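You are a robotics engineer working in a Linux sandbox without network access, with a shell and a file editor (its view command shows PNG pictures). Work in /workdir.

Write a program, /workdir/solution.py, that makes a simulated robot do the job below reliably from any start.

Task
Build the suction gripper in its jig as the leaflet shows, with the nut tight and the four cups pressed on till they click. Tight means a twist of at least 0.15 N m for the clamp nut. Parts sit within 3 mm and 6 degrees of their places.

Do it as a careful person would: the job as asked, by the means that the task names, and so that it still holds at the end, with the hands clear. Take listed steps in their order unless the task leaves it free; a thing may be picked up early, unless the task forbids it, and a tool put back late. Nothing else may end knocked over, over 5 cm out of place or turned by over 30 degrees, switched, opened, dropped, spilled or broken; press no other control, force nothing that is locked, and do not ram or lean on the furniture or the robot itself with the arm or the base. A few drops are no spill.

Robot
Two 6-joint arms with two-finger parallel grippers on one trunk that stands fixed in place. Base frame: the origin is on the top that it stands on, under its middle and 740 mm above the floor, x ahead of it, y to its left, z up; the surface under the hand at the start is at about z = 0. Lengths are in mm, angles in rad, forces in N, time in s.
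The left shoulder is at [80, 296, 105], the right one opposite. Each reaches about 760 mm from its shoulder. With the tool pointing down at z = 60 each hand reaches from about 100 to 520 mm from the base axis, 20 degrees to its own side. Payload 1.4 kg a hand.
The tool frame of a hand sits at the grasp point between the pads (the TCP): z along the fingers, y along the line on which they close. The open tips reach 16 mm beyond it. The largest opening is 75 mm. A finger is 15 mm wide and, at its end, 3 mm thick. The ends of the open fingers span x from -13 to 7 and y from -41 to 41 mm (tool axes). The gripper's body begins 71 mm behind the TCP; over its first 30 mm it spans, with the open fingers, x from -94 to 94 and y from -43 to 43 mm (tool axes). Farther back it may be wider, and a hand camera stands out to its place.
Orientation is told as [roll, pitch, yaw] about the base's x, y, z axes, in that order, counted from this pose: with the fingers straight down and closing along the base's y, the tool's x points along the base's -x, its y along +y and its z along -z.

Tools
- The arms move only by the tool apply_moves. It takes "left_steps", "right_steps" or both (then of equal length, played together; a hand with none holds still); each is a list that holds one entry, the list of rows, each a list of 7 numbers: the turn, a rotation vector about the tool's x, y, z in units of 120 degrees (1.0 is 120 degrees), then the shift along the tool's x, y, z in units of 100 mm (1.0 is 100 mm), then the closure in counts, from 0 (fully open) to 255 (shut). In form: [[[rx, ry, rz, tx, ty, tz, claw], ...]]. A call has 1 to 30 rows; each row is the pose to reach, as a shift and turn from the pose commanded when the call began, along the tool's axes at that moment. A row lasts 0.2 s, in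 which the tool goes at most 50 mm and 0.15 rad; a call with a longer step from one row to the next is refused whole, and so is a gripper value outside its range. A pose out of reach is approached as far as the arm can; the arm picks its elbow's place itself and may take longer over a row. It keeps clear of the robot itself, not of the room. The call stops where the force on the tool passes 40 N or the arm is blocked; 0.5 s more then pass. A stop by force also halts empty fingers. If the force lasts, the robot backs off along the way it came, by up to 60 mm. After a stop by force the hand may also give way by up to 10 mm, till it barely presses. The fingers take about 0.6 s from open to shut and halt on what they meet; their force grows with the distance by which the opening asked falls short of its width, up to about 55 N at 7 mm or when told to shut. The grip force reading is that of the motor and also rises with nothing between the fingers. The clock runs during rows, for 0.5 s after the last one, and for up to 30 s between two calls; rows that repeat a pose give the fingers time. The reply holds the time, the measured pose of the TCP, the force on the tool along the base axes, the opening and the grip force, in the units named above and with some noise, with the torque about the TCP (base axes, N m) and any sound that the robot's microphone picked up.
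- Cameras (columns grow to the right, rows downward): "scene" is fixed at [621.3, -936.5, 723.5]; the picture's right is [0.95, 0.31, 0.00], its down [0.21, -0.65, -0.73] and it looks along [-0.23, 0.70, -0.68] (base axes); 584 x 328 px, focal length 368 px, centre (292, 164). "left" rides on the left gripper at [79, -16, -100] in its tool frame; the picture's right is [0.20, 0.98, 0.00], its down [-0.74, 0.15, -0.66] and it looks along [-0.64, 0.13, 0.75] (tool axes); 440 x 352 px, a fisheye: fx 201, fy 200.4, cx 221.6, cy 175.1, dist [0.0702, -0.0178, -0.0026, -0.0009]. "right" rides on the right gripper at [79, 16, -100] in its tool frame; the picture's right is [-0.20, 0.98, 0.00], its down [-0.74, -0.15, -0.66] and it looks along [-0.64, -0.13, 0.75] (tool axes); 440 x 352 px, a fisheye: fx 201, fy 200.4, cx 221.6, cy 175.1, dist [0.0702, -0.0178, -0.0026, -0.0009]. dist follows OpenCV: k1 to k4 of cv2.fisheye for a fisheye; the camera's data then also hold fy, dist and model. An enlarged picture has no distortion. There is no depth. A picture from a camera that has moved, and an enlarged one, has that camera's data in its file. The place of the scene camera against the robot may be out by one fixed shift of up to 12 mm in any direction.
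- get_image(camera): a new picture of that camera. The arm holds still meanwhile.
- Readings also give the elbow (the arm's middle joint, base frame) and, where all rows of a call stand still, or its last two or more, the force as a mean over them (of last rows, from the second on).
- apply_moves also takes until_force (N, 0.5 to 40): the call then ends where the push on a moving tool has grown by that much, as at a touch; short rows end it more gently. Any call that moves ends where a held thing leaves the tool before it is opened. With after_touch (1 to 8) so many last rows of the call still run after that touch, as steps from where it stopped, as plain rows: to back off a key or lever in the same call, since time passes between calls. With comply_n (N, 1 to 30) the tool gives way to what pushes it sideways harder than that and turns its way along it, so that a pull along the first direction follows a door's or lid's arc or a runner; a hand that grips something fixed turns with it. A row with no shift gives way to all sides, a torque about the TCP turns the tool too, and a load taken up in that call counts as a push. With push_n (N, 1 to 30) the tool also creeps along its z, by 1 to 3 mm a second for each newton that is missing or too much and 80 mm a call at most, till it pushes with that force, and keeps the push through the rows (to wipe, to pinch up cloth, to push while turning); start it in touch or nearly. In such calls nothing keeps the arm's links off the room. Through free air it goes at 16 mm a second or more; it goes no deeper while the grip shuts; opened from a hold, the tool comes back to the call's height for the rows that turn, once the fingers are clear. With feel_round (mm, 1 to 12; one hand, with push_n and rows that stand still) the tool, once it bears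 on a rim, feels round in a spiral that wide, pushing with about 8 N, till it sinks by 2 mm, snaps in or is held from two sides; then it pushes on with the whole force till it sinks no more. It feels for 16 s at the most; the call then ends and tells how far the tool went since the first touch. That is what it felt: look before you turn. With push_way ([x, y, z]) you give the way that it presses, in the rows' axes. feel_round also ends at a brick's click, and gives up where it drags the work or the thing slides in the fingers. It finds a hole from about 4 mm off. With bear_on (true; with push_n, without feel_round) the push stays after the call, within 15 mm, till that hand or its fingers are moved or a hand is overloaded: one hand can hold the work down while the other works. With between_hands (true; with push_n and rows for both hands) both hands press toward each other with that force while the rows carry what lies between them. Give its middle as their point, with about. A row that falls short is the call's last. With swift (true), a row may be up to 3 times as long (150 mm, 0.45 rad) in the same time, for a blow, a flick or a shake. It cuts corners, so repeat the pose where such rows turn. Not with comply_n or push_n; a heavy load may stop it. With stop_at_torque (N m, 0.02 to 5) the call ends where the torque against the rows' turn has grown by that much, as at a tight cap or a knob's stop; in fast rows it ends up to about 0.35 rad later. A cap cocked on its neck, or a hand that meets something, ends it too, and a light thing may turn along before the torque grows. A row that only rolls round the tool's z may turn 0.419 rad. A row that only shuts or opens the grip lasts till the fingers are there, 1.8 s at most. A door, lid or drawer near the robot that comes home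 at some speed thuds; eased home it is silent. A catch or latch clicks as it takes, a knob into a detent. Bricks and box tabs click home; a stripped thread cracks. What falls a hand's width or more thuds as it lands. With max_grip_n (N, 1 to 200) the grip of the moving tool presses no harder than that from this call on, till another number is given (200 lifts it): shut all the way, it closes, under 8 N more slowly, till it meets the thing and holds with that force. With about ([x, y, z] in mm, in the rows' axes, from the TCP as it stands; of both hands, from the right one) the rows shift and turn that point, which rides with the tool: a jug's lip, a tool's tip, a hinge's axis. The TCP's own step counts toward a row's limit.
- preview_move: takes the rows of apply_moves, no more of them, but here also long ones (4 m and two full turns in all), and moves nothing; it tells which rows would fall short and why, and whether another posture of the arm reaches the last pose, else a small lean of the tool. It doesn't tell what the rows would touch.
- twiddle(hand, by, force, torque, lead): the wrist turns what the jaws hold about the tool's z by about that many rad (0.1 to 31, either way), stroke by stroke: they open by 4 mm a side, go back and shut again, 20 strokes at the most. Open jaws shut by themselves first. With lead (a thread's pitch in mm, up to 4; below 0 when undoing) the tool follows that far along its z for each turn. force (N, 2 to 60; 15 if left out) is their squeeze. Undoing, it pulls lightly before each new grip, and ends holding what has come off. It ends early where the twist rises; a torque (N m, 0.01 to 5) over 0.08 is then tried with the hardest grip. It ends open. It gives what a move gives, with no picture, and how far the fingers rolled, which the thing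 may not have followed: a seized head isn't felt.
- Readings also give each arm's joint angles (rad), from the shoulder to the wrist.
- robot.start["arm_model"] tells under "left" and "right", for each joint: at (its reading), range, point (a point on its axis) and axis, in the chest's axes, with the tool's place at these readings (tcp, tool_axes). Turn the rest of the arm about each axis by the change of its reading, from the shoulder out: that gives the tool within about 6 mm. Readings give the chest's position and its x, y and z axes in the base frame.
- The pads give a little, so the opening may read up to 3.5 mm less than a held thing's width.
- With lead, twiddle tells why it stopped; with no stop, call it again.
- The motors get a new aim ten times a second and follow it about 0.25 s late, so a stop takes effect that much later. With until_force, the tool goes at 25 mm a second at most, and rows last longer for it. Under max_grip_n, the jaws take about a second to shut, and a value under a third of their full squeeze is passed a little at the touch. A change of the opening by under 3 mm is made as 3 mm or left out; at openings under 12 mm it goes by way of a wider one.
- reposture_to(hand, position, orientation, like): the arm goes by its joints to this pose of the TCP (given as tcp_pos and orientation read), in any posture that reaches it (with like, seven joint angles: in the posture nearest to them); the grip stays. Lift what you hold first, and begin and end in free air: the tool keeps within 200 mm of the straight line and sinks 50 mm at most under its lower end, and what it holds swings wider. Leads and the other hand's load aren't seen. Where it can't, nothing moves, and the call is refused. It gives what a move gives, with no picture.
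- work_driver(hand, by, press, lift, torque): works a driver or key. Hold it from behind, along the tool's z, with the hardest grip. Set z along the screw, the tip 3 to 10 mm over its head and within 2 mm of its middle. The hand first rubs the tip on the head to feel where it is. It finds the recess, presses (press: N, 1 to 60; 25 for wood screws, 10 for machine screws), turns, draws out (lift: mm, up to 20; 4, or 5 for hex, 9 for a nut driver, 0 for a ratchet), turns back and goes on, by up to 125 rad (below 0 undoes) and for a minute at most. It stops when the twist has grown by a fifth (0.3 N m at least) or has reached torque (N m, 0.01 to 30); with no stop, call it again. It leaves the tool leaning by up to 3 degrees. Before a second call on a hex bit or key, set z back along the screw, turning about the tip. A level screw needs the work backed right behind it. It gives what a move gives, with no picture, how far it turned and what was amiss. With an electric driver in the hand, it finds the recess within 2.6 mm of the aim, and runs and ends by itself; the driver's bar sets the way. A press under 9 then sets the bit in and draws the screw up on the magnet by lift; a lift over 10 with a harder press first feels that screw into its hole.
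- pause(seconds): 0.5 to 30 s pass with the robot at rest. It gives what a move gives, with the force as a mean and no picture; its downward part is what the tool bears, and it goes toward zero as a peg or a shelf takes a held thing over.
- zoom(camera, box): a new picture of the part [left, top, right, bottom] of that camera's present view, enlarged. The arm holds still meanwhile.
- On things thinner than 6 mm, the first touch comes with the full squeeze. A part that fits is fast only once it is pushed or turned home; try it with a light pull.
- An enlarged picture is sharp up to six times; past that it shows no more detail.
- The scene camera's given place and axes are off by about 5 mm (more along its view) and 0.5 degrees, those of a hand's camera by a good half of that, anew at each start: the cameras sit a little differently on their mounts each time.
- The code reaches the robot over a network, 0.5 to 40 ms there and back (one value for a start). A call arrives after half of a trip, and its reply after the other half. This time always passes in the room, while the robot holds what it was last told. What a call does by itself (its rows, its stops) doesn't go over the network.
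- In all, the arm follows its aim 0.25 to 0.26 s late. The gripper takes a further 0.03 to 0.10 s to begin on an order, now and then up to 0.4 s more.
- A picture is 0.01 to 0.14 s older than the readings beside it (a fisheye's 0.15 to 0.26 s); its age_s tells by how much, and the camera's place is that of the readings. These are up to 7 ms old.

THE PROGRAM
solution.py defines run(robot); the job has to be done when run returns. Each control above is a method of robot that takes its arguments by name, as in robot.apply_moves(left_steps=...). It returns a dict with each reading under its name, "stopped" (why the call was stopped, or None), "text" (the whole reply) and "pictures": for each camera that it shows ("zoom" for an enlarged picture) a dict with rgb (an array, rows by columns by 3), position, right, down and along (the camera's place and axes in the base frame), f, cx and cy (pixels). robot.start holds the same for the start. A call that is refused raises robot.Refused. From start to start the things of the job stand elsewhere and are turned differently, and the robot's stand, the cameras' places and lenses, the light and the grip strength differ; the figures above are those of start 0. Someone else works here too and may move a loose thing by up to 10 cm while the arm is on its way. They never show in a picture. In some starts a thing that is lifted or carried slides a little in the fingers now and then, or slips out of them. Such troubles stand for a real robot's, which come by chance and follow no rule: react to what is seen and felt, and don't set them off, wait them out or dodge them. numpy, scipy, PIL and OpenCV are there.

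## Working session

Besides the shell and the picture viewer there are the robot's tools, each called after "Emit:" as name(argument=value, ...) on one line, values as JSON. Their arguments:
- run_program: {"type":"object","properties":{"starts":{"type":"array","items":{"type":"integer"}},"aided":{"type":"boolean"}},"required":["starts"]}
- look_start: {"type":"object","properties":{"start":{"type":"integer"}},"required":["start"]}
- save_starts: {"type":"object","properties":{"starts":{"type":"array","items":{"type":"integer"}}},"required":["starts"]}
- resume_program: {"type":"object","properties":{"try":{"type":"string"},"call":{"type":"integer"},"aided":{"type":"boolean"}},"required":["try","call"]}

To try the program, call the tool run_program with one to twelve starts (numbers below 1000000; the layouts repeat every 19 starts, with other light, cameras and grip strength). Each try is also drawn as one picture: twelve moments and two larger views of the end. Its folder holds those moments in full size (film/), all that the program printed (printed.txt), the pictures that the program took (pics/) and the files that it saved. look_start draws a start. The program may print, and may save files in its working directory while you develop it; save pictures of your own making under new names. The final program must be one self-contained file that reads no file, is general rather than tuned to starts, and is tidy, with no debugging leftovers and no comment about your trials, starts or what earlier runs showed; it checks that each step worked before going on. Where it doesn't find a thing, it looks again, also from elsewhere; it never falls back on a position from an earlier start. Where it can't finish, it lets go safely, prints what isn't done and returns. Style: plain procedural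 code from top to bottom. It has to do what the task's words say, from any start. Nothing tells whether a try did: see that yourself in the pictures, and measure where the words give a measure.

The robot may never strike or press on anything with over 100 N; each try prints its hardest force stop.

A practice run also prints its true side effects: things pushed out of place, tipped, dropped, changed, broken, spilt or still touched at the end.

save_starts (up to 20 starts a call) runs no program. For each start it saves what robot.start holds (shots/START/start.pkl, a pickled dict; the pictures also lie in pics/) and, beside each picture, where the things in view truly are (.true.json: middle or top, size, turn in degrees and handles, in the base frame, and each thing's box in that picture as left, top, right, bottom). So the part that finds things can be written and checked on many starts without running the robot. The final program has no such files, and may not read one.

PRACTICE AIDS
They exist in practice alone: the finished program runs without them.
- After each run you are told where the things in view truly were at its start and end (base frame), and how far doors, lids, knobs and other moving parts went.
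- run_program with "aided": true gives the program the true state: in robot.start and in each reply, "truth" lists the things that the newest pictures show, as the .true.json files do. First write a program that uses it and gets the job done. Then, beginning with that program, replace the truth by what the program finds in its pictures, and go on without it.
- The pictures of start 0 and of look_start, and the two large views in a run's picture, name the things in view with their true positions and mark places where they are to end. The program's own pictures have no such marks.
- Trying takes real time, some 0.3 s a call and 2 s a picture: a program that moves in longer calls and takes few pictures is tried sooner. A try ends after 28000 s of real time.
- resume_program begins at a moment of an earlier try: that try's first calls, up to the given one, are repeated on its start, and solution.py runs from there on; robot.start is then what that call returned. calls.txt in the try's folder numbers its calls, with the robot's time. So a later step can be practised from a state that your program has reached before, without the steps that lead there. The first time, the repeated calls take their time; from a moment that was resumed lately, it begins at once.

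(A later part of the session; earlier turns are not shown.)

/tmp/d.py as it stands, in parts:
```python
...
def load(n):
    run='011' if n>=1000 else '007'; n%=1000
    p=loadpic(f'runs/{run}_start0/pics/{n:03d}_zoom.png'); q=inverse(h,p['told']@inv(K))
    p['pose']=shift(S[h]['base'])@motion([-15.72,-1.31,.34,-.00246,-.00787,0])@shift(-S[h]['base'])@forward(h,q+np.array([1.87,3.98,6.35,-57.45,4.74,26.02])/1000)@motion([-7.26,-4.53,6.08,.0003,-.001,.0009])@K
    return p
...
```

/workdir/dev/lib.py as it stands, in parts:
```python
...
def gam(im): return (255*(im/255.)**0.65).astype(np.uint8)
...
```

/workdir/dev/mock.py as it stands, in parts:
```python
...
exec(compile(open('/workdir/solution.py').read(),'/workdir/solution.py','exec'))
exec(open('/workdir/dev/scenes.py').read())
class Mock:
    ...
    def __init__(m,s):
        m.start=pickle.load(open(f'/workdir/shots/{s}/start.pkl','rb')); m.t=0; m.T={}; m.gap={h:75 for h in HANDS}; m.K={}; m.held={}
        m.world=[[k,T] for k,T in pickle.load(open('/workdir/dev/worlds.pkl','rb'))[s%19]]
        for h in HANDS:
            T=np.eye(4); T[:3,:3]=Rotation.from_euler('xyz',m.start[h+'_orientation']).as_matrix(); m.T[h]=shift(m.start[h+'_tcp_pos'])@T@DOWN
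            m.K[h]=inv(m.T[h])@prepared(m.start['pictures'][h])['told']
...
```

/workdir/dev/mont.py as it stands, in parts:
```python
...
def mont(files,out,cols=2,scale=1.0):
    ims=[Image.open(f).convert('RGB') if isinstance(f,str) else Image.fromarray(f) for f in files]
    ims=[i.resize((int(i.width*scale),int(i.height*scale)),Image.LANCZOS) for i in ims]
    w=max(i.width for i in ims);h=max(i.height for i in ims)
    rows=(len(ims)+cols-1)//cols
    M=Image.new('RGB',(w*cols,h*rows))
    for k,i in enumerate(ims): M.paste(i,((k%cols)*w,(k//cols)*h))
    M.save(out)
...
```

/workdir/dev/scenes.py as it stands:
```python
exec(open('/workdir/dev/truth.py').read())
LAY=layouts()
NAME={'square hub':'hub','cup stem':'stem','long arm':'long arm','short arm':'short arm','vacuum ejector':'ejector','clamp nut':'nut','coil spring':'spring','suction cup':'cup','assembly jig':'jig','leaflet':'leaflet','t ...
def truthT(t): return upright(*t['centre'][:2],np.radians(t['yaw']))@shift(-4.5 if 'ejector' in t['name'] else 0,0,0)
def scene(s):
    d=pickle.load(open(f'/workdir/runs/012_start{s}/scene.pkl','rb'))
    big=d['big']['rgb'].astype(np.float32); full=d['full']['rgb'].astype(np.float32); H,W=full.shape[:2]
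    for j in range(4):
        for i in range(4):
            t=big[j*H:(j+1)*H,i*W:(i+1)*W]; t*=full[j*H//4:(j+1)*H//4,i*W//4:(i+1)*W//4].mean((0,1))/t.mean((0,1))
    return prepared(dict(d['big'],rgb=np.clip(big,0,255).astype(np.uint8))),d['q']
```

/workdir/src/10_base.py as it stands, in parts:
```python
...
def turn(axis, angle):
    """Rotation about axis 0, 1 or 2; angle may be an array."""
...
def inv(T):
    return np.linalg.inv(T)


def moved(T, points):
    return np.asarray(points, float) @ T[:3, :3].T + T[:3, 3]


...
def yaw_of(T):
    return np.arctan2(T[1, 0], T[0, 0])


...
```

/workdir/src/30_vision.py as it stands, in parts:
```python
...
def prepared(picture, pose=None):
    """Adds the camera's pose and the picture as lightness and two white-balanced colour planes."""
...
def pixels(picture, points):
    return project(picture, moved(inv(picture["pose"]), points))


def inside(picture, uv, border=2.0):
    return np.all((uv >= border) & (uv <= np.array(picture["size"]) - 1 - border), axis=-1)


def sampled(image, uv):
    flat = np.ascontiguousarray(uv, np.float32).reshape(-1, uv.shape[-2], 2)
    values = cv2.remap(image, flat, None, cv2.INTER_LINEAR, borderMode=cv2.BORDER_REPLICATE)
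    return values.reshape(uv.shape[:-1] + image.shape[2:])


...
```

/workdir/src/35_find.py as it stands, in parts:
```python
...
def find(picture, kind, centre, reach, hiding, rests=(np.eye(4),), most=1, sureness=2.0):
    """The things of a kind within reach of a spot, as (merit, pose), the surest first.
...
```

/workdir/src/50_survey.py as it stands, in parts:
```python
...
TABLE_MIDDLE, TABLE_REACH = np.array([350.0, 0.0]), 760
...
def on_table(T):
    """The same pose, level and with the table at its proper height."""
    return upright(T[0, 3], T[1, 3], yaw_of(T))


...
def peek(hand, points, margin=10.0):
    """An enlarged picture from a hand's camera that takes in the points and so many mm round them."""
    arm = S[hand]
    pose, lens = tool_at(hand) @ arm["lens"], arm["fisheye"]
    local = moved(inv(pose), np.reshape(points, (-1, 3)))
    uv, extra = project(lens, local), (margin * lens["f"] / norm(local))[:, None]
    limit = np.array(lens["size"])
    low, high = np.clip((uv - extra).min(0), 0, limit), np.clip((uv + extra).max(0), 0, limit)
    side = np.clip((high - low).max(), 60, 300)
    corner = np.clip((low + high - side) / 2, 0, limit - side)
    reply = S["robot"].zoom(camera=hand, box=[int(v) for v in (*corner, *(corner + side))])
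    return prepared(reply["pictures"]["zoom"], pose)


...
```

```bash
cd /workdir && cat runs/014_start7/log.txt | cut -c1-260; echo; cat runs/014_start0/log.txt | cut -c1-220 | grep -v errors | head -120
```

```text
   2    2 #2 add mast [0. 0. 0.] 0.0
  24   11 #20 jig [(np.float64(0.7435897435897436), np.float32(0.63857746)), (np.float64(0.20526315789473684), np.float32(0.2504444))]
  24   11 #20 add jig [ 364.68 -212.05    0.  ] 134.56298133394424
  29   11 #20 leaflet 1.0731915522665874 [1.07 1.07 1.07 1.07 0.78 0.78 0.73 0.66 0.54 0.52 0.51 0.5  0.48 0.46 0.45]
  29   11 #20 add leaflet [583.87  27.85   0.  ] -47.5585758036923
  31   11 #20 add tray [ 726.85 -426.15    0.  ] 0.0
  33   11 #20 stock scene stem [(0.99, 0.71, 85, 12), (0.93, 0.74, 215, 64), (0.92, 0.74, 354, 73), (0.83, 0.85, 183, -189)]
  33   11 #20 add stem [85.26 11.74  0.  ] -3.0241498258941305e-05
  33   11 #20 add stem [215.    63.86   0.  ] -3.131709995504717e-05
  33   11 #20 add stem [354.15  72.6    0.  ] -2.6694383190792877e-05
  33   11 #20 add stem [ 182.87 -188.95    0.  ] -8.328142344055014e-06
  35   11 #20 stock scene long arm [(0.97, 0.87, 349, 20)]
  35   11 #20 add long arm [348.93  19.87   0.  ] 135.42167603544664
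  38   11 #20 stock scene short arm [(0.99, 0.72, 583, -212)]
  38   11 #20 add short arm [ 583.28 -212.33    0.  ] 65.25674833128713
  38   11 #20 stock scene nut [(0.82, 0.88, 499, -456)]
  38   11 #20 add nut [ 498.71 -455.81    0.  ] 1.3640982643527334e-06
  39   11 #20 stock scene cup [(1.0, 0.88, 609, -383), (0.99, 0.88, 462, -101), (0.99, 0.9, 553, -299), (0.98, 0.88, 413, -416)]
  39   11 #20 add cup [ 609.45 -382.65    0.  ] -2.367443918837748e-07
  39   11 #20 add cup [ 462.33 -100.54    0.  ] -5.2189674542810636e-06
  39   11 #20 add cup [ 552.77 -298.74    0.  ] 3.815361835835228e-06
  40   11 #20 add cup [ 413.37 -416.4     0.  ] 1.8269192938860273e-05
  42   11 #20 stock scene hub [(0.83, 0.7, 267, -6), (0.14, 0.3, 124, 447)]
  42   11 #20 add hub [267.43  -6.12   0.  ] 41.46690295705996
  49   11 #20 stock scene ejector [(0.92, 0.73, 465, -372)]
  49   11 #20 add ejector [ 465.46 -371.7     0.  ] -35.582656191605984
  51   11 #20 stock scene spring [(1.0, 0.38, 140, 66), (0.91, 0.38, 75, 124), (0.77, 0.39, 202, 143), (0.74, 0.35, 91, -104), (0.23, 0.32, -180, -206)]
  51   11 #20 add spring [139.89  65.63   0.  ] -9.16725631126915e-08
  51   11 #20 add spring [ 75.29 124.03   0.  ] 7.262220090499984e-08
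  51   11 #20 add spring [202.45 143.44   0.  ] 2.6186803019206285e-08
  51   11 #20 add spring [  90.62 -104.07    0.  ] -8.484387624600468e-08
  51   11 #20 views 240
  67   38 #23 sight jig left 0.99 387 252 [  6.58 -17.04  -0.63  29.79  -8.6   55.21]
  68   38 #23 left errors [-27.62   8.53  -2.15  -6.61 -13.98  35.37] [1. 1. 1. 1. 1. 1.] [ 0.57 -4.6  -0.06  0.31 -0.48 -3.   -0.34  0.12  0.65 -0.23 -0.4   0.98] rms 0.007688383820126838
  72   43 #25 sight jig left 1.0 363 249 [  8.13   6.28  -9.13  -1.65 -14.34 -13.1 ]
  72   43 #25 left errors [ 2.8  10.55  0.88 -1.82  3.08 59.01] [0.69 1.   1.   1.   0.93 1.  ] [-3.31 -9.85  0.4  -4.39 -5.69  0.31 -5.9  -2.14 -1.91 -7.06 -4.52 -0.44] rms 0.2441208508330699
  75   46 #27 sight jig left 0.94 379 319 [-0.02 -0.23  0.85 -0.45 -1.99  1.37]
  75   46 #27 left errors [-0.03  0.58 14.3  -6.58  2.71 55.22] [0.66 0.98 1.04 1.   0.85 0.96] [-1.62 -9.81  0.33 -2.92 -7.81 -0.01 -6.01 -1.44 -0.84 -5.87 -5.27 -1.15] rms 0.2588003713004848
  78   48 #29 sight jig left 0.93 385 316 [-1.23 -6.69 -0.88 -6.52 -2.73  3.41]
  78   48 #29 left errors [-3.47  5.62 -8.75  3.14  2.32 49.79] [-0.29  0.97  1.03  0.77  0.99  1.03] [  0.7  -11.76  -5.51   1.83  -8.22  -0.38  -3.26   0.6   -6.03  -1.48  -3.35  -0.32] rms 0.3414693167517469
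  84   55 #31 sight jig left 0.95 429 325 [ 1.38  2.49 -1.3   0.62 -0.97 -5.76]
  84   55 #31 left errors [-2.39  6.47 -2.87 -4.75 -1.46 51.94] [-0.33  1.    0.98  0.36  1.41  1.17] [ -0.83 -10.79  -2.     0.59  -4.91  -0.27  -3.26  -0.88  -5.18   0.23  -3.43  -0.31] rms 0.53364907654468
  87   57 #33 sight jig left 0.97 432 277 [ 1.14  0.64 -1.25  6.66  0.32 -1.69]
  87   57 #33 left errors [-4.38  4.5  -4.39 -3.96 -0.27 47.71] [-0.47  1.18  0.44  0.61  1.44  1.16] [  0.28 -10.23  -2.13   4.56  -7.85  -0.48  -2.67  -0.43  -4.82   1.93  -3.2   -0.4 ] rms 0.6866050591184798
  90   60 #35 sight jig left 0.99 419 164 [ 0.54 -1.71 -0.31  0.1   3.46  3.47]
  90   60 #35 left errors [-7.99  4.46 -4.16 -4.14 -0.31 43.16] [-0.34  1.19  0.36  0.49  1.45  1.14] [  2.03  -9.9   -2.8    5.86 -10.15  -0.87  -2.45   0.36  -5.29   2.01  -3.02  -0.44] rms 0.8249774640378268
  90   60 #35 lens left 0.9004329004329005 [-2.89  3.37  2.83 -5.21  1.66  1.96]
  98   70 #37 views 81
 102   75 #39 sight jig right 0.97 409 244 [  4.75 -12.01   0.2   -9.69  14.1   58.95]
 102   75 #39 right errors [-29.13  -3.15   3.8   10.25   0.88  26.67] [1.01 1.   1.   1.   1.   1.  ] [-3.14 -1.39  0.21  0.1  -0.07 -3.16 -0.1  -0.03 -0.65 -0.06 -0.48  0.55] rms 0.006117032937558444
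 105   78 #41 sight jig right 0.97 412 223 [-1.28 -2.08  2.4   2.9   3.99 -5.24]
 106   78 #41 right errors [-16.13 -17.4   19.82   9.14  -6.33  40.48] [1.   1.01 0.96 1.   1.08 1.05] [ 0.35 -8.39 -1.27 -5.89  0.74 -1.78  1.67  1.37 -1.31 -4.13 -2.63 -1.28] rms 0.15199482475132728
 109   80 #43 sight jig right 0.99 419 139 [ 3.3  -0.22  0.56 -1.38  2.36  5.42]
 109   80 #43 right errors [-17.73 -13.09  13.76  12.1   -3.59  40.39] [0.35 1.03 0.88 1.   1.09 1.11] [ 2.69 -5.46 -3.12 -4.69  1.49 -1.95 -0.22  0.67 -5.21 -5.27 -1.67 -0.03] rms 0.32209541631941435
 112   82 #45 sight jig right 0.85 361 270 [ 0.31 -0.75  0.29 -1.64  7.53  0.48]
 112   82 #45 right errors [-16.29  -2.87   0.74  19.68  -1.44  41.91] [0.35 0.98 0.88 0.8  1.08 1.1 ] [ 2.57 -5.97 -3.77 -3.36  0.64 -1.8   0.23 -0.86 -5.74 -8.31 -1.3   0.19] rms 0.5096988957803702
 115   86 #47 sight jig right 0.85 277 314 [  3.19   0.98  -1.98 -18.14 -17.88   0.25]
 116   86 #47 right errors [-12.47  12.93  -7.31  24.12   0.58  46.65] [0.62 0.89 0.84 0.65 0.98 1.  ] [  3.05  -6.01  -5.05  -4.2  -14.34  -1.42  -0.68  -1.87  -6.41  -6.78   1.24   2.79] rms 1.612552699764756
 119   90 #49 sight jig right 1.0 382 162 [ 0.15  0.    1.03  5.22  6.63 -2.05]
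 119   90 #49 right errors [-11.96  15.92 -15.3   27.76   1.47  46.77] [0.63 0.93 0.72 0.9  0.73 1.01] [  2.35  -6.69  -5.44  -3.13 -12.24  -1.35  -0.16  -2.7   -6.07  -7.78   1.03   2.46] rms 1.69758959821126
 122   94 #51 sight jig right 0.96 377 236 [ 1.01 -0.74  0.36  1.17 12.84 -2.16]
 122   94 #51 right errors [-12.63   8.85 -12.11  28.11   0.51  45.26] [0.72 0.99 0.59 0.91 0.78 1.19] [ 3.06 -7.11 -6.34  0.25 -9.87 -1.4   0.21 -1.15 -5.45 -3.34  0.1   1.52] rms 1.8789038843219767
 125   97 #53 sight jig right 0.74 250 311 [ 0.33  1.03 -0.6  10.26  4.14 -1.3 ]
 125   97 #53 right errors [-12.83   9.85  -8.26  23.77   0.03  45.04] [0.75 0.92 0.85 1.25 0.67 1.23] [  2.89  -7.53  -6.08   2.08 -12.18  -1.4    0.39  -0.44  -5.29  -0.68   0.26   1.62] rms 1.9596382430137027
 127  100 #55 sight jig right 0.83 307 313 [ 0.69  0.57  0.01 -1.67 -4.31  1.58]
 127  100 #55 right errors [-13.38   6.71 -10.25  25.9   -0.45  44.78] [0.69 0.98 0.88 1.22 0.55 1.29] [ 3.11 -7.4  -6.52 -0.09 -9.71 -1.48  0.38 -0.58 -5.38 -1.15  0.63  1.94] rms 1.8252314382728159
 127  100 #55 lens right 0.8905027932960894 [-4.1  -1.54  0.77  1.43  2.43 -1.65]
 127  100 #55 checkpoint survey

   1    2 #2 add mast [0. 0. 0.] 0.0
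  22   10 #18 jig [(np.float64(0.8967032967032967), np.float32(0.8193002)), (np.float64(0.26096491228070173), np.float32(0.31173706)), (np.float64(0.10847457627118644), np.float32(0.2590503))]
  22   10 #18 add jig [ 372.06 -205.89    0.  ] 135.20641905953588
  31   10 #18 leaflet 1.1560156852771075 [ 1.16  1.15  1.15  1.15  0.65  0.65  0.55  0.55  0.49  0.43  0.4   0.38  0.34  0.33  0.29  0.27  0.25  0.23  0.22  0.19  0.19  0.15  0.14  0.13 -0.04 -0.68 -0.87 -0.91 -0.92 -0.9
  31   10 #18 add leaflet [621.86  -9.     0.  ] -43.75097980294084
  32   10 #18 add tray [ 774. -296.    0.] 0.0
  34   10 #18 stock scene stem [(0.89, 0.87, 172, 108), (0.86, 0.86, 62, 76), (0.7, 0.79, 545, -261), (0.55, 0.72, 176, 96), (0.5, 0.76, 385, 131), (0.44, 0.71, 67, 67)]
  34   10 #18 add stem [171.71 107.71   0.  ] -2.615629261223642e-06
  34   10 #18 add stem [61.81 76.33  0.  ] -2.910903353624867e-06
  34   10 #18 add stem [ 544.79 -261.29    0.  ] 6.243029458290499e-07
  37   10 #18 stock scene long arm [(0.93, 0.72, 370, -6)]
  37   10 #18 add long arm [369.95  -5.64   0.  ] 144.16289295057993
  38   10 #18 stock scene short arm [(0.87, 0.78, 598, -236)]
  38   10 #18 add short arm [ 597.73 -236.3     0.  ] 49.55129617398386
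  39   10 #18 stock scene nut [(0.96, 0.88, 615, -363), (0.2, 0.52, 384, 139)]
  39   10 #18 add nut [ 614.55 -363.31    0.  ] -3.755995350952335e-06
  41   10 #18 stock scene cup [(0.99, 0.91, 689, -400), (0.98, 0.91, 428, -467), (0.96, 0.9, 502, -559), (0.9, 0.92, 714, -499)]
  41   10 #18 add cup [ 688.53 -400.27    0.  ] -2.389977699412519e-06
  41   10 #18 add cup [ 427.77 -466.71    0.  ] 7.09026395768644e-07
  41   10 #18 add cup [ 502.13 -558.95    0.  ] -1.993328844089928e-06
  41   10 #18 add cup [ 713.63 -498.53    0.  ] 1.5708896535473606e-06
  42   10 #18 stock scene hub [(0.8, 0.54, 169, -122), (0.15, 0.51, 495, -320), (0.14, 0.28, 306, -714)]
  42   10 #18 add hub [ 169.14 -121.9     0.  ] 55.98860108517388
  50   10 #18 stock scene ejector [(0.88, 0.82, 476, -354)]
  50   10 #18 add ejector [ 475.84 -354.46    0.  ] 49.63679750086735
  52   10 #18 stock scene spring [(0.5, 0.39, 171, -194), (0.5, 0.36, 179, -206), (0.4, 0.41, 490, -138), (0.19, 0.28, 701, -237), (0.0, 0.5, 365, 215), (0.0, 0.37, 228, 132), (0.0, 0.41, 97, -58)]
  52   10 #18 views 237
  62   32 #19 heard the left forearm leant on something, up to 16 N stops so far: 1 stopped in row 8 (left hand): the arm was blocked; the commanded pose is now the measured one stopped in row 8 (left hand): the arm was 
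  64   35 #21 heard the left forearm leant on something, up to 24 N stops so far: 2 stopped in row 5 (left hand): the arm was blocked; the commanded pose is now the measured one stopped in row 5 (left hand): the arm was 
  66   39 #23 heard stops so far: 2 None
  69   43 #24 heard stops so far: 2 None
  70   43 #25 sight jig left 0.98 432 244 [-11.44  14.8   31.1    7.34  63.96 -12.  ]
  72   45 #26 heard stops so far: 2 None
  74   45 #27 sight jig left 0.98 438 196 [-0.82  0.85 -3.27  8.36  4.53 -4.93]
  77   50 #28 heard stops so far: 2 None
  78   50 #29 sight jig left 0.84 375 402 [ 0.31 -1.34 -0.83 -1.33 -5.69 -3.9 ]
  81   54 #30 heard stops so far: 2 None
  82   54 #31 sight jig left 0.88 343 298 [-0.52  2.06  2.51 -4.91  2.22 -4.58]
  84   56 #32 heard stops so far: 2 None
  85   56 #33 sight jig left 0.83 337 291 [ 0.12 -2.7  -0.8  -1.74 -3.54  1.19]
  85   56 #33 lens left 0.8439425051334702 [ 3.69  3.18  1.34 -1.94  4.09  1.4 ]
  89   62 #34 heard stops so far: 2 None
  89   62 #34 views 85
  91   66 #35 heard stops so far: 2 None
  93   66 #36 sight jig right 0.12 51 237 [ -1.75   1.07   1.94  49.33  48.95 -13.85]
  95   69 #37 heard stops so far: 2 None
  96   69 #38 sight jig right 0.95 401 138 [ 17.78  15.79  -2.31  33.21 -33.33  18.75]
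  98   72 #39 heard stops so far: 2 None
  99   72 #40 sight jig right 0.5 200 194 [ -0.31   3.93  -0.3  -35.43  -1.71  -1.47]
 101   74 #41 heard stops so far: 2 None
 102   74 #42 sight jig right 0.96 339 137 [ 1.1   0.99  3.35  3.87 -6.34 -0.32]
 105   79 #43 heard stops so far: 2 None
 107   79 #44 sight jig right 0.77 211 315 [ -0.45   1.54  -3.84 -17.18 -62.36  -2.3 ]
 111   84 #45 heard stops so far: 2 None
 111   84 #46 sight jig right 0.82 285 224 [-4.57 -1.75  0.31 -8.31 15.07  0.91]
 114   87 #47 heard stops so far: 2 None
 115   87 #48 sight jig right 0.72 239 307 [  1.07  -2.08  -0.8   -2.5  -19.29   8.17]
 116   89 #49 heard stops so far: 2 None
 117   89 #50 sight jig right 0.77 319 274 [ 1.37 -1.05 -0.72  4.64  7.62  3.48]
 119   93 #51 heard stops so far: 2 None
 120   93 #52 sight jig right 0.76 269 312 [  1.73  -1.87   2.   -22.43  -9.44   2.17]
 121   93 #52 lens right 0.43004418262150224 [ 1.99  1.16 -0.21  2.43  3.37 -1.85]
 124   99 #53 heard stops so far: 2 None
 125   99 #54 search right [243.78  15.05  -0.  ] ['stem', 'spring']
 125   99 #54 stock right stem [(0.79, 0.78, 382, 136), (0.36, 0.59, 398, 151)]
 125   99 #54 add stem [382.18 135.65   0.  ] 4.3113906763248303e-07
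 125   99 #54 stock right spring [(0.12, 0.29, 205, -115), (0.0, 0.35, 182, 146), (0.0, 0.28, 180, 95), (0.0, 0.38, 230, 124), (0.0, 0.3, 229, 218), (0.0, 0.28, 230, 164)]
 127  101 #55 heard stops so far: 2 None
 127  101 #56 search right [344.71 172.24  -0.  ] ['spring']
 128  101 #56 stock right spring [(0.24, 0.39, 234, 130), (0.22, 0.26, 409, 45), (0.0, 0.36, 350, 376)]
 129  105 #57 heard stops so far: 2 None
 130  105 #58 search right [178.94 -85.92  -0.  ] ['spring']
 131  105 #58 stock right spring [(0.7, 0.39, 100, -63), (0.48, 0.43, 173, -197), (0.0, 0.32, 178, 52), (0.0, 0.29, 333, -70), (0.0, 0.34, 230, 111)]
 131  105 #58 add spring [ 99.54 -63.3    0.  ] -2.129638559568897e-08
 132  108 #59 heard stops so far: 2 None
 133  108 #60 search right [219.02 228.    -0.  ] ['spring']
 133  108 #60 stock right spring [(0.81, 0.46, 237, 129), (0.29, 0.43, 187, 125), (0.12, 0.46, 182, 99), (0.08, 0.41, 193, 131), (0.0, 0.36, 178, 430)]
 133  108 #60 add spring [237.02 129.45   0.  ] -5.482188340231426e-07
 135  111 #61 heard stops so far: 2 None
 136  111 #62 search right [ 372.32 -111.62   -0.  ] ['spring']
 136  111 #62 stock right spring [(0.0, 0.36, 488, -138), (0.0, 0.36, 499, -141)]
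 138  114 #63 heard stops so far: 2 None
 138  114 #64 search right [ 300.66 -345.37   -0.  ] ['spring']
 138  114 #64 stock right spring [(0.0, 0.32, 405, -508), (0.0, 0.35, 419, -518)]
 140  117 #65 heard stops so far: 2 None
 141  117 #66 search right [ 590.22 -148.53   -0.  ] ['spring']
 141  117 #66 stock right spring [(0.21, 0.38, 499, -145), (0.12, 0.28, 487, -35), (0.07, 0.41, 455, -82), (0.0, 0.27, 647, -295)]
 144  122 #67 heard stops so far: 2 None
 146  124 #68 heard the left forearm leant on something, up to 17 N stops so far: 3, the hardest at 40 N stopped in row 7 (left hand): the force on the tool passed its limit at 40 N (the readings are from after the stop)
 150  130 #70 heard stops so far: 3, the hardest at 40 N None
 151  130 #71 search left [121.15  60.94   0.  ] ['spring']
 151  130 #71 stock left spring [(0.0, 0.26, 235, 119), (0.0, 0.32, 110, -61), (0.0, 0.26, 92, -109)]
 155  135 #72 heard stops so far: 3, the hardest at 40 N None
 156  135 #73 search left [251.93 455.09   0.  ] ['spring']
 156  135 #73 stock left spring [(0.0, 0.32, 224, 628), (0.0, 0.31, 253, 646), (0.0, 0.28, 223, 671), (0.0, 0.27, 224, 642), (0.0, 0.32, 273, 683)]
 160  141 #74 heard stops so far: 3, the hardest at 40 N None
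 161  141 #75 search left [ 218.03 -230.63    0.  ] ['spring']
 161  141 #75 stock left spring [(0.7, 0.45, 177, -204), (0.0, 0.28, 207, -420), (0.0, 0.36, 217, -464), (0.0, 0.32, 212, -438), (0.0, 0.25, 192, -435)]
 161  141 #75 add spring [ 176.52 -204.09    0.  ] -1.1285797825994489e-09
 166  147 #76 heard stops so far: 4, the hardest at 45 N stopped in row 23 (left hand): the force on the tool passed its limit at 45 N (the readings are from after the stop); the commanded pose is now the measured one st
 168  150 #78 heard stops so far: 4, the hardest at 45 N None
 169  150 #79 search left [316.08  37.73   0.  ] ['spring']
 169  150 #79 stock left spring [(0.4, 0.36, 406, 49), (0.0, 0.36, 364, 17), (0.0, 0.48, 453, -45), (0.0, 0.35, 395, -4), (0.0, 0.39, 404, -11)]
 172  154 #80 heard the left forearm leant on something, up to 20 N stops so far: 5, the hardest at 45 N stopped in row 13 (left hand): the arm was blocked; the commanded pose is now the measured one stopped in row 13 (l
 175  158 #82 heard stops so far: 5, the hardest at 45 N None
 177  160 #83 heard stops so far: 5, the hardest at 45 N None
 178  160 #84 search right [ 387.26 -461.03   -0.  ] ['spring']
 178  160 #84 stock right spring [(0.0, 0.32, 501, -437), (0.0, 0.31, 433, -626), (0.0, 0.32, 442, -636), (0.0, 0.36, 467, -661), (0.0, 0.33, 450, -644)]
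 182  165 #85 heard stops so far: 5, the hardest at 45 N None
 183  165 #86 search right [122.28 -63.15  -0.  ] ['spring']
 183  165 #86 stock right spring [(0.24, 0.4, 182, -195), (0.0, 0.32, 110, -70), (0.0, 0.37, 194, 146), (0.0, 0.32, 75, 63)]
 186  171 #87 heard stops so far: 5, the hardest at 45 N None
 187  171 #88 search right [ 151.85 -527.02   -0.  ] ['spring']
 187  171 #88 stock right spring [(0.0, 0.26, 39, -663), (0.0, 0.26, 28, -683), (0.0, 0.28, 57, -680), (0.0, 0.26, 33, -673), (0.0, 0.44, 244, -594)]
 191  177 #89 heard stops so far: 5, the hardest at 45 N None
 191  177 #90 search right [452.69  87.12  -0.  ] ['spring']
 192  177 #90 stock right spring [(0.15, 0.29, 407, 46), (0.0, 0.29, 407, 163), (0.0, 0.35, 494, 274)]
 194  180 #91 heard stops so far: 5, the hardest at 45 N None
 195  180 #92 search right [ 597.93 -421.27   -0.  ] ['spring']
 195  180 #92 stock right spring [(0.0, 0.41, 696, -234), (0.0, 0.28, 720, -620)]
```

View /workdir/runs/014_start0/film.png

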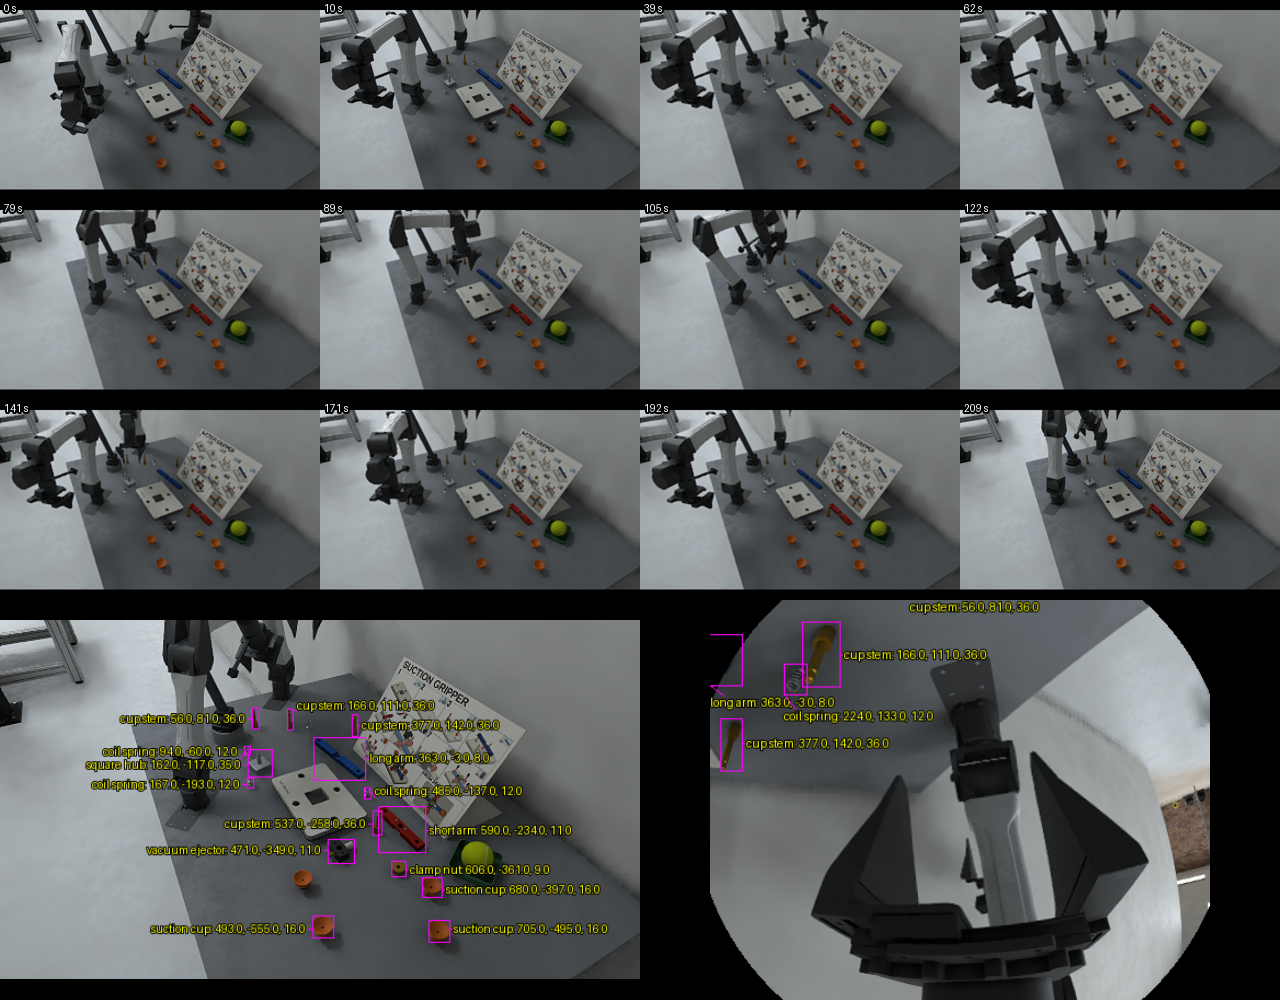

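```bash
cd /workdir && cat dev/mont.py; ls shots; ls shots/0 shots/0/pics; grep -n "" runs/014_start0/calls.txt | sed -n 1,26p | cut -c1-200; grep -c "stopped in" runs/014_start*/log.txt
```

```text
import sys
from PIL import Image
def mont(files,out,cols=2,scale=1.0):
    ims=[Image.open(f).convert('RGB') if isinstance(f,str) else Image.fromarray(f) for f in files]
    ims=[i.resize((int(i.width*scale),int(i.height*scale)),Image.LANCZOS) for i in ims]
    w=max(i.width for i in ims);h=max(i.height for i in ims)
    rows=(len(ims)+cols-1)//cols
    M=Image.new('RGB',(w*cols,h*rows))
    for k,i in enumerate(ims): M.paste(i,((k%cols)*w,(k//cols)*h))
    M.save(out)
if __name__=='__main__':
    mont(sys.argv[4:],sys.argv[1],int(sys.argv[2]),float(sys.argv[3]))
0
1
11
12
13
14
15
16
17
18
19
2
20
21
25
29
3
34
35
38
4
5
7
8
9
shots/0:
pics
start.pkl

shots/0/pics:
000_left.json
000_left.png
000_left.true.json
000_right.json
000_right.png
000_right.true.json
000_scene.json
000_scene.png
000_scene.true.json
1:1 1.0 s reposture_to
2:2 1.7 s reposture_to
3:3 6.7 s apply_moves
4:4 10.5 s apply_moves
5:5 10.5 s get_image
6:6 11.2 s zoom
7:7 11.3 s zoom
8:8 11.3 s zoom
9:9 11.3 s zoom
10:10 11.4 s zoom
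11:11 11.4 s zoom
12:12 11.4 s zoom
13:13 11.5 s zoom
14:14 11.5 s zoom
15:15 11.5 s zoom
16:16 11.6 s zoom
17:17 11.6 s zoom
18:18 11.6 s zoom
19:19 32.3 s apply_moves
20:20 33.0 s reposture_to
21:21 34.6 s apply_moves
22:22 35.3 s reposture_to
23:23 39.0 s apply_moves
24:24 42.8 s apply_moves
25:25 42.8 s zoom
26:26 45.4 s apply_moves
runs/014_start0/log.txt:7
runs/014_start15/log.txt:0
runs/014_start3/log.txt:0
runs/014_start7/log.txt:0
```

```bash
cd /workdir && cat > /tmp/m1.py <<'E'
exec(open('/workdir/dev/lib.py').read())
ims=[]
for s in sorted(map(int,os.listdir('/workdir/shots'))):
    st=pickle.load(open(f'/workdir/shots/{s}/start.pkl','rb'))
    im=gam(st['pictures']['scene']['rgb']).copy(); cv2.putText(im,str(s),(5,30),0,1,(255,0,0),2)
    ims.append(cv2.resize(im,(438,246),interpolation=cv2.INTER_AREA))
print(len(ims))
ims=ims[:24]
while len(ims)%4: ims.append(ims[0]*0)
Image.fromarray(np.vstack([np.hstack(ims[i:i+4]) for i in range(0,len(ims),4)])).save('/tmp/m1.jpg',quality=88)
E
python3 /tmp/m1.py
```

```text
25
```

View /tmp/m1.jpg

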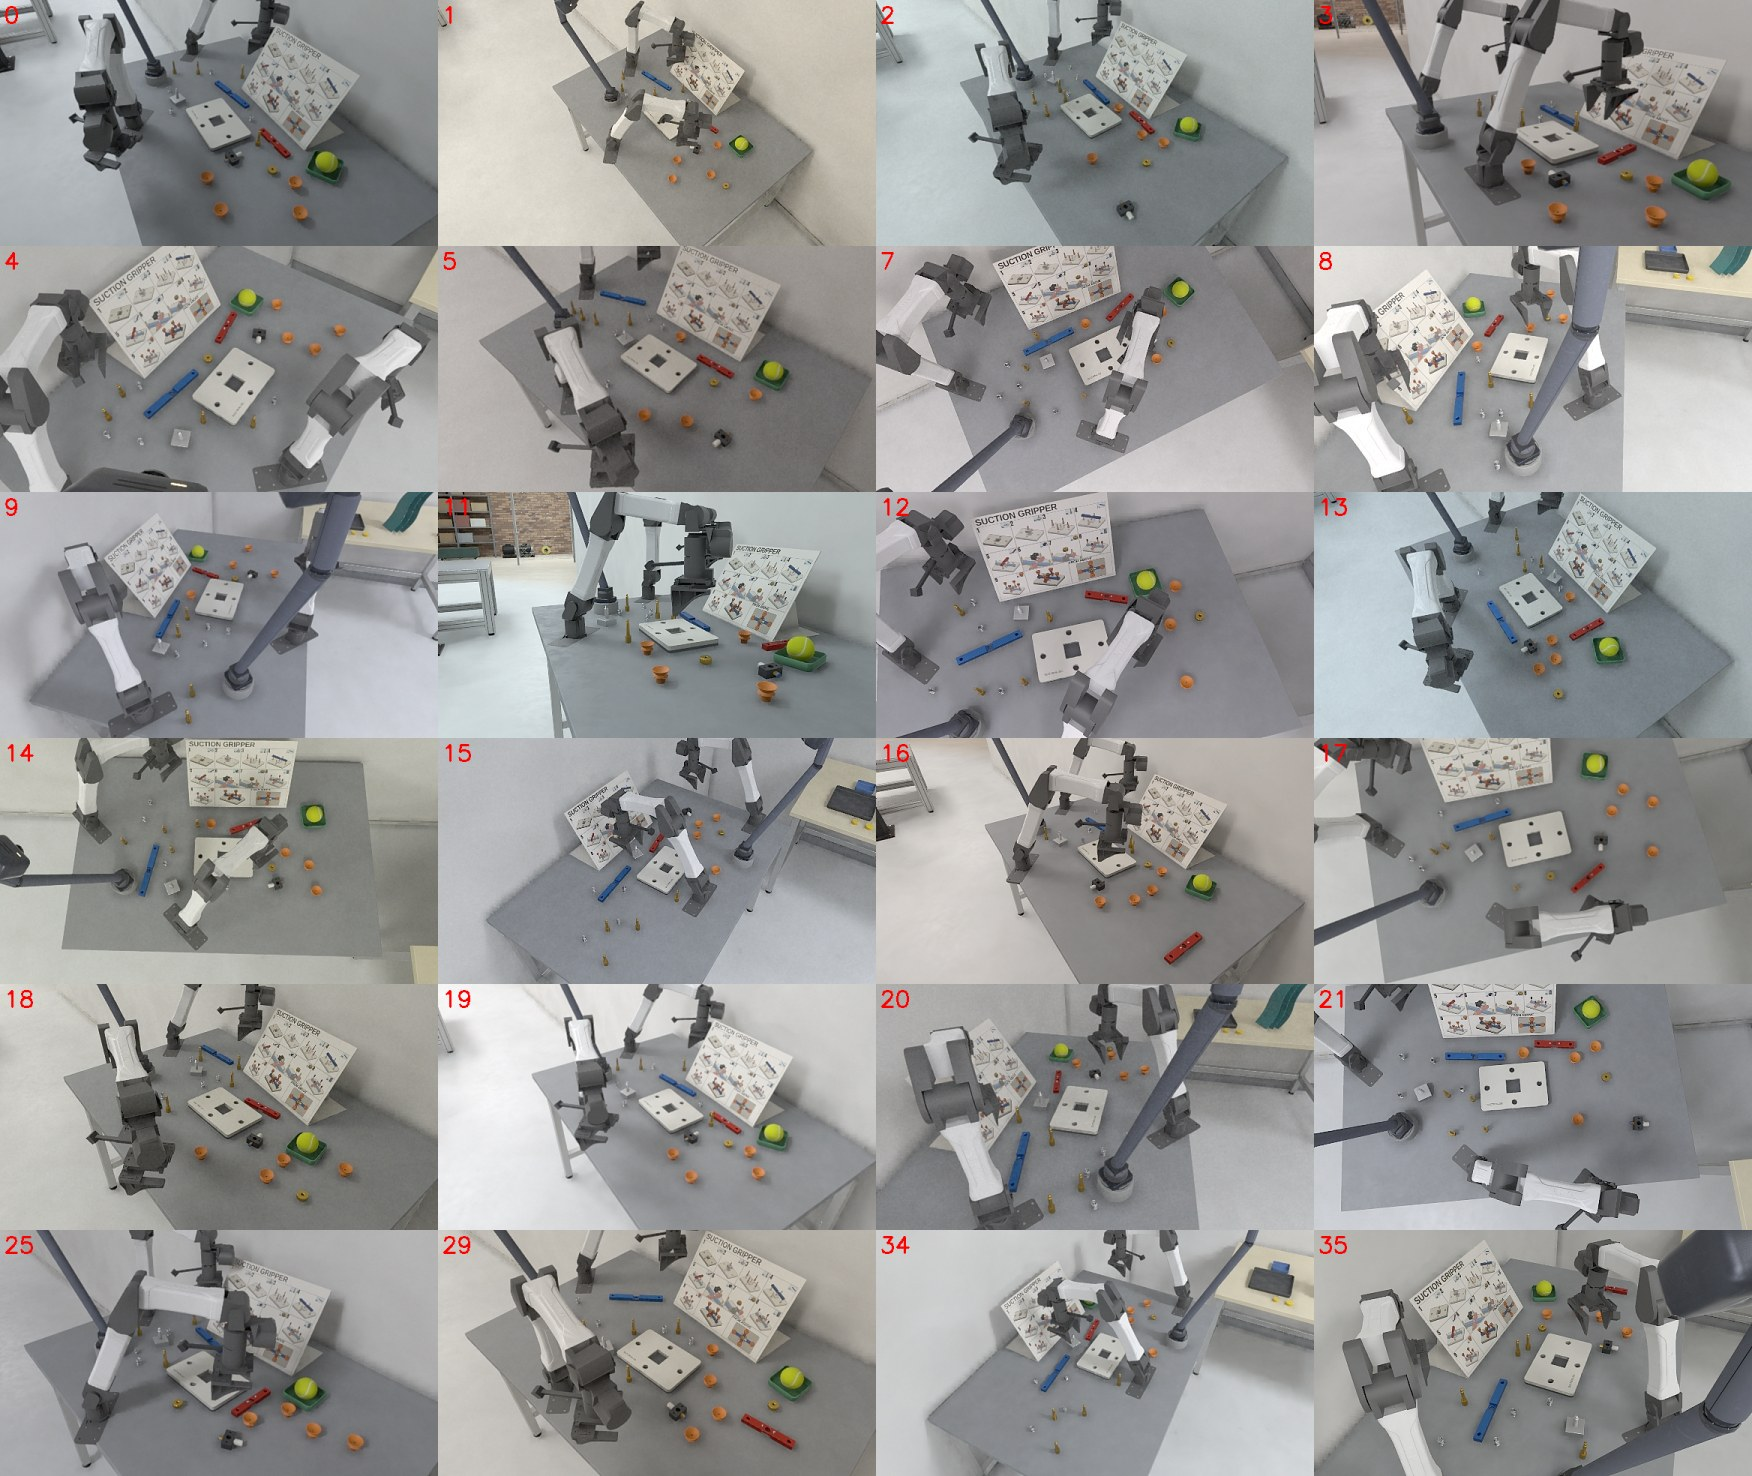

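```bash
cd /workdir && cat dev/truth.py; cat > /tmp/m2.py <<'E'
exec(open('/workdir/dev/lib.py').read()); exec(open('/workdir/dev/scenes.py').read())
ims=[]
for s in [0,1,2,3,4,5,7,8,9,11,12,13,14,15,16,17,18,21,25,29]:
    st=pickle.load(open(f'/workdir/shots/{s}/start.pkl','rb'))
    p=prepared(st['pictures']['scene'])
    L=LAY[s%19]
    jig=[t for t in L if 'jig' in t['name']]; lf=[t for t in L if 'leaflet' in t['name']]
    if not jig: print(s,'nojig'); continue
    J=truthT(jig[0])
    print(s,'jig',jig[0]['centre'],jig[0]['yaw'],'leaflet in jig',[(moved(inv(J),t['centre']).round(),t['yaw']-jig[0]['yaw']) for t in lf],'bases',moved(inv(J),[[60,300,0],[60,-300,0],[0,0,0]])[:,:2].round().tolist())
    g=np.stack(np.meshgrid(np.arange(-800,800,4.),np.arange(700,-500,-4.),0.),-1)[:,:,0]
    uv=pixels(p,moved(J,g)); im=gam(sampled(p['rgb'],uv))*inside(p,uv)[...,None].astype(np.uint8)
    im=np.ascontiguousarray(im)
    for y in (400,500,600): cv2.line(im,(0,(700-y)//4),(400,(700-y)//4),(255,0,0),1)
    cv2.putText(im,str(s),(5,290),0,1,(255,0,0),2); ims.append(im)
mont(ims,'/tmp/m2.jpg',4)
E
python3 /tmp/m2.py
```

```text
import glob,json,collections,numpy as np
def layouts():
    L=collections.defaultdict(list)
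    for f in glob.glob('/workdir/shots/*/pics/*.true.json'):
        s=int(f.split('/')[3])%19
        d=json.load(open(f))
        for t in (d if isinstance(d,list) else d['things']):
            if not any(u['name']==t['name'] and np.hypot(*(np.array(u['centre'])-t['centre'])[:2])<8 for u in L[s]): L[s].append(t)
    return L
0 nojig
1 jig [329.0, -95.0, 12.0] -45.0 leaflet in jig [(array([-58., 330., 133.]), -2.0)] bases [[-470.0, 89.0], [-45.0, -335.0], [-300.0, -165.0]]
2 nojig
3 nojig
4 nojig
5 nojig
7 jig [364.0, -202.0, 12.0] -45.0 leaflet in jig [] bases [[-570.0, 140.0], [-146.0, -284.0], [-400.0, -115.0]]
8 nojig
9 nojig
11 nojig
12 nojig
13 nojig
14 nojig
15 nojig
16 jig [400.0, -166.0, 12.0] -45.0 leaflet in jig [] bases [[-570.0, 89.0], [-146.0, -335.0], [-400.0, -165.0]]
17 nojig
18 nojig
21 nojig
25 nojig
29 nojig
```

```bash
cd /workdir && cat > /tmp/m2.py <<'E'
exec(open('/workdir/dev/lib.py').read()); exec(open('/workdir/dev/scenes.py').read())
ims=[]; JJ={}
for s in [0,1,2,3,4,5,7,8,9,11,12,13,14,15,16,17,18,21,25,29]:
    st=pickle.load(open(f'/workdir/shots/{s}/start.pkl','rb'))
    p=prepared(st['pictures']['scene'])
    if s in (0,1,2,3,4,5,25,7,8,9): p=scene(s)[0]
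    f=find(p,'jig',TABLE_MIDDLE,450,[],sureness=12)
    if not f: print(s,'none'); continue
    J=on_table(f[0][2])
    if moved(inv(J),[0,0,0])[1]>0: J=J@turn(2,np.pi)
    JJ[s]=J
    print(s,round(f[0][0],2),'jig',J[:2,3].round(),np.degrees(yaw_of(J)).round(),'bases',moved(inv(J),[[60,300,0],[60,-300,0],[0,0,0]])[:,:2].round().tolist())
    g=np.stack(np.meshgrid(np.arange(-800,800,4.),np.arange(700,-500,-4.),0.),-1)[:,:,0]
    uv=pixels(p,moved(J,g)); im=gam(sampled(p['rgb'],uv))*inside(p,uv)[...,None].astype(np.uint8)
    im=np.ascontiguousarray(im)
    for y in (400,500,600): cv2.line(im,(0,(700-y)//4),(400,(700-y)//4),(255,0,0),1)
    cv2.putText(im,str(s),(5,290),0,1,(255,0,0),2); ims.append(im)
mont(ims,'/tmp/m2.jpg',4); pickle.dump(JJ,open('/workdir/dev/jigs.pkl','wb'))
E
python3 /tmp/m2.py
```

```text
0 0.9 jig [ 371. -201.] -45.0 bases [[-574.0, 137.0], [-151.0, -289.0], [-405.0, -118.0]]
1 0.98 jig [338. -88.] -45.0 bases [[-471.0, 80.0], [-48.0, -346.0], [-302.0, -175.0]]
2 0.85 jig [ 360. -200.] -45.0 bases [[-566.0, 141.0], [-141.0, -283.0], [-396.0, -113.0]]
3 0.71 jig [ 309. -207.] -91.0 bases [[-505.0, -253.0], [95.0, -248.0], [-204.0, -311.0]]
4 0.78 jig [ 362. -202.] -45.0 bases [[-570.0, 137.0], [-143.0, -284.0], [-398.0, -116.0]]
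5 0.89 jig [ 352. -202.] -45.0 bases [[-561.0, 151.0], [-139.0, -275.0], [-393.0, -104.0]]
7 0.75 jig [ 365. -212.] -45.0 bases [[-579.0, 142.0], [-151.0, -279.0], [-407.0, -111.0]]
8 0.81 jig [ 369. -200.] -45.0 bases [[-572.0, 134.0], [-147.0, -289.0], [-402.0, -120.0]]
9 0.79 jig [ 389. -171.] -45.0 bases [[-566.0, 96.0], [-139.0, -325.0], [-395.0, -157.0]]
11 0.98 jig [ 383. -201.] -45.0 bases [[-584.0, 121.0], [-156.0, -300.0], [-412.0, -132.0]]
12 0.31 jig [553. 335.] -43.0 bases [[-334.0, -364.0], [78.0, -801.0], [-172.0, -624.0]]
13 1.0 jig [ 361. -185.] -45.0 bases [[-556.0, 131.0], [-132.0, -294.0], [-386.0, -124.0]]
14 0.57 jig [ 372. -203.] -46.0 bases [[-578.0, 129.0], [-149.0, -291.0], [-405.0, -124.0]]
15 0.43 jig [611. 293.] -31.0 bases [[-476.0, -278.0], [-167.0, -792.0], [-373.0, -566.0]]
16 0.48 jig [ 384. -190.] -27.0 bases [[-513.0, 286.0], [-237.0, -247.0], [-428.0, -8.0]]
17 0.97 jig [ 380. -198.] -45.0 bases [[-578.0, 128.0], [-155.0, -298.0], [-409.0, -128.0]]
18 0.99 jig [ 349. -190.] -45.0 bases [[-551.0, 142.0], [-127.0, -282.0], [-381.0, -112.0]]
21 1.0 jig [ 364. -198.] -45.0 bases [[-567.0, 139.0], [-144.0, -287.0], [-398.0, -116.0]]
25 0.82 jig [ 363. -145.] -45.0 bases [[-528.0, 102.0], [-106.0, -324.0], [-360.0, -153.0]]
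29 0.99 jig [ 371. -196.] -45.0 bases [[-571.0, 132.0], [-147.0, -293.0], [-401.0, -123.0]]
```

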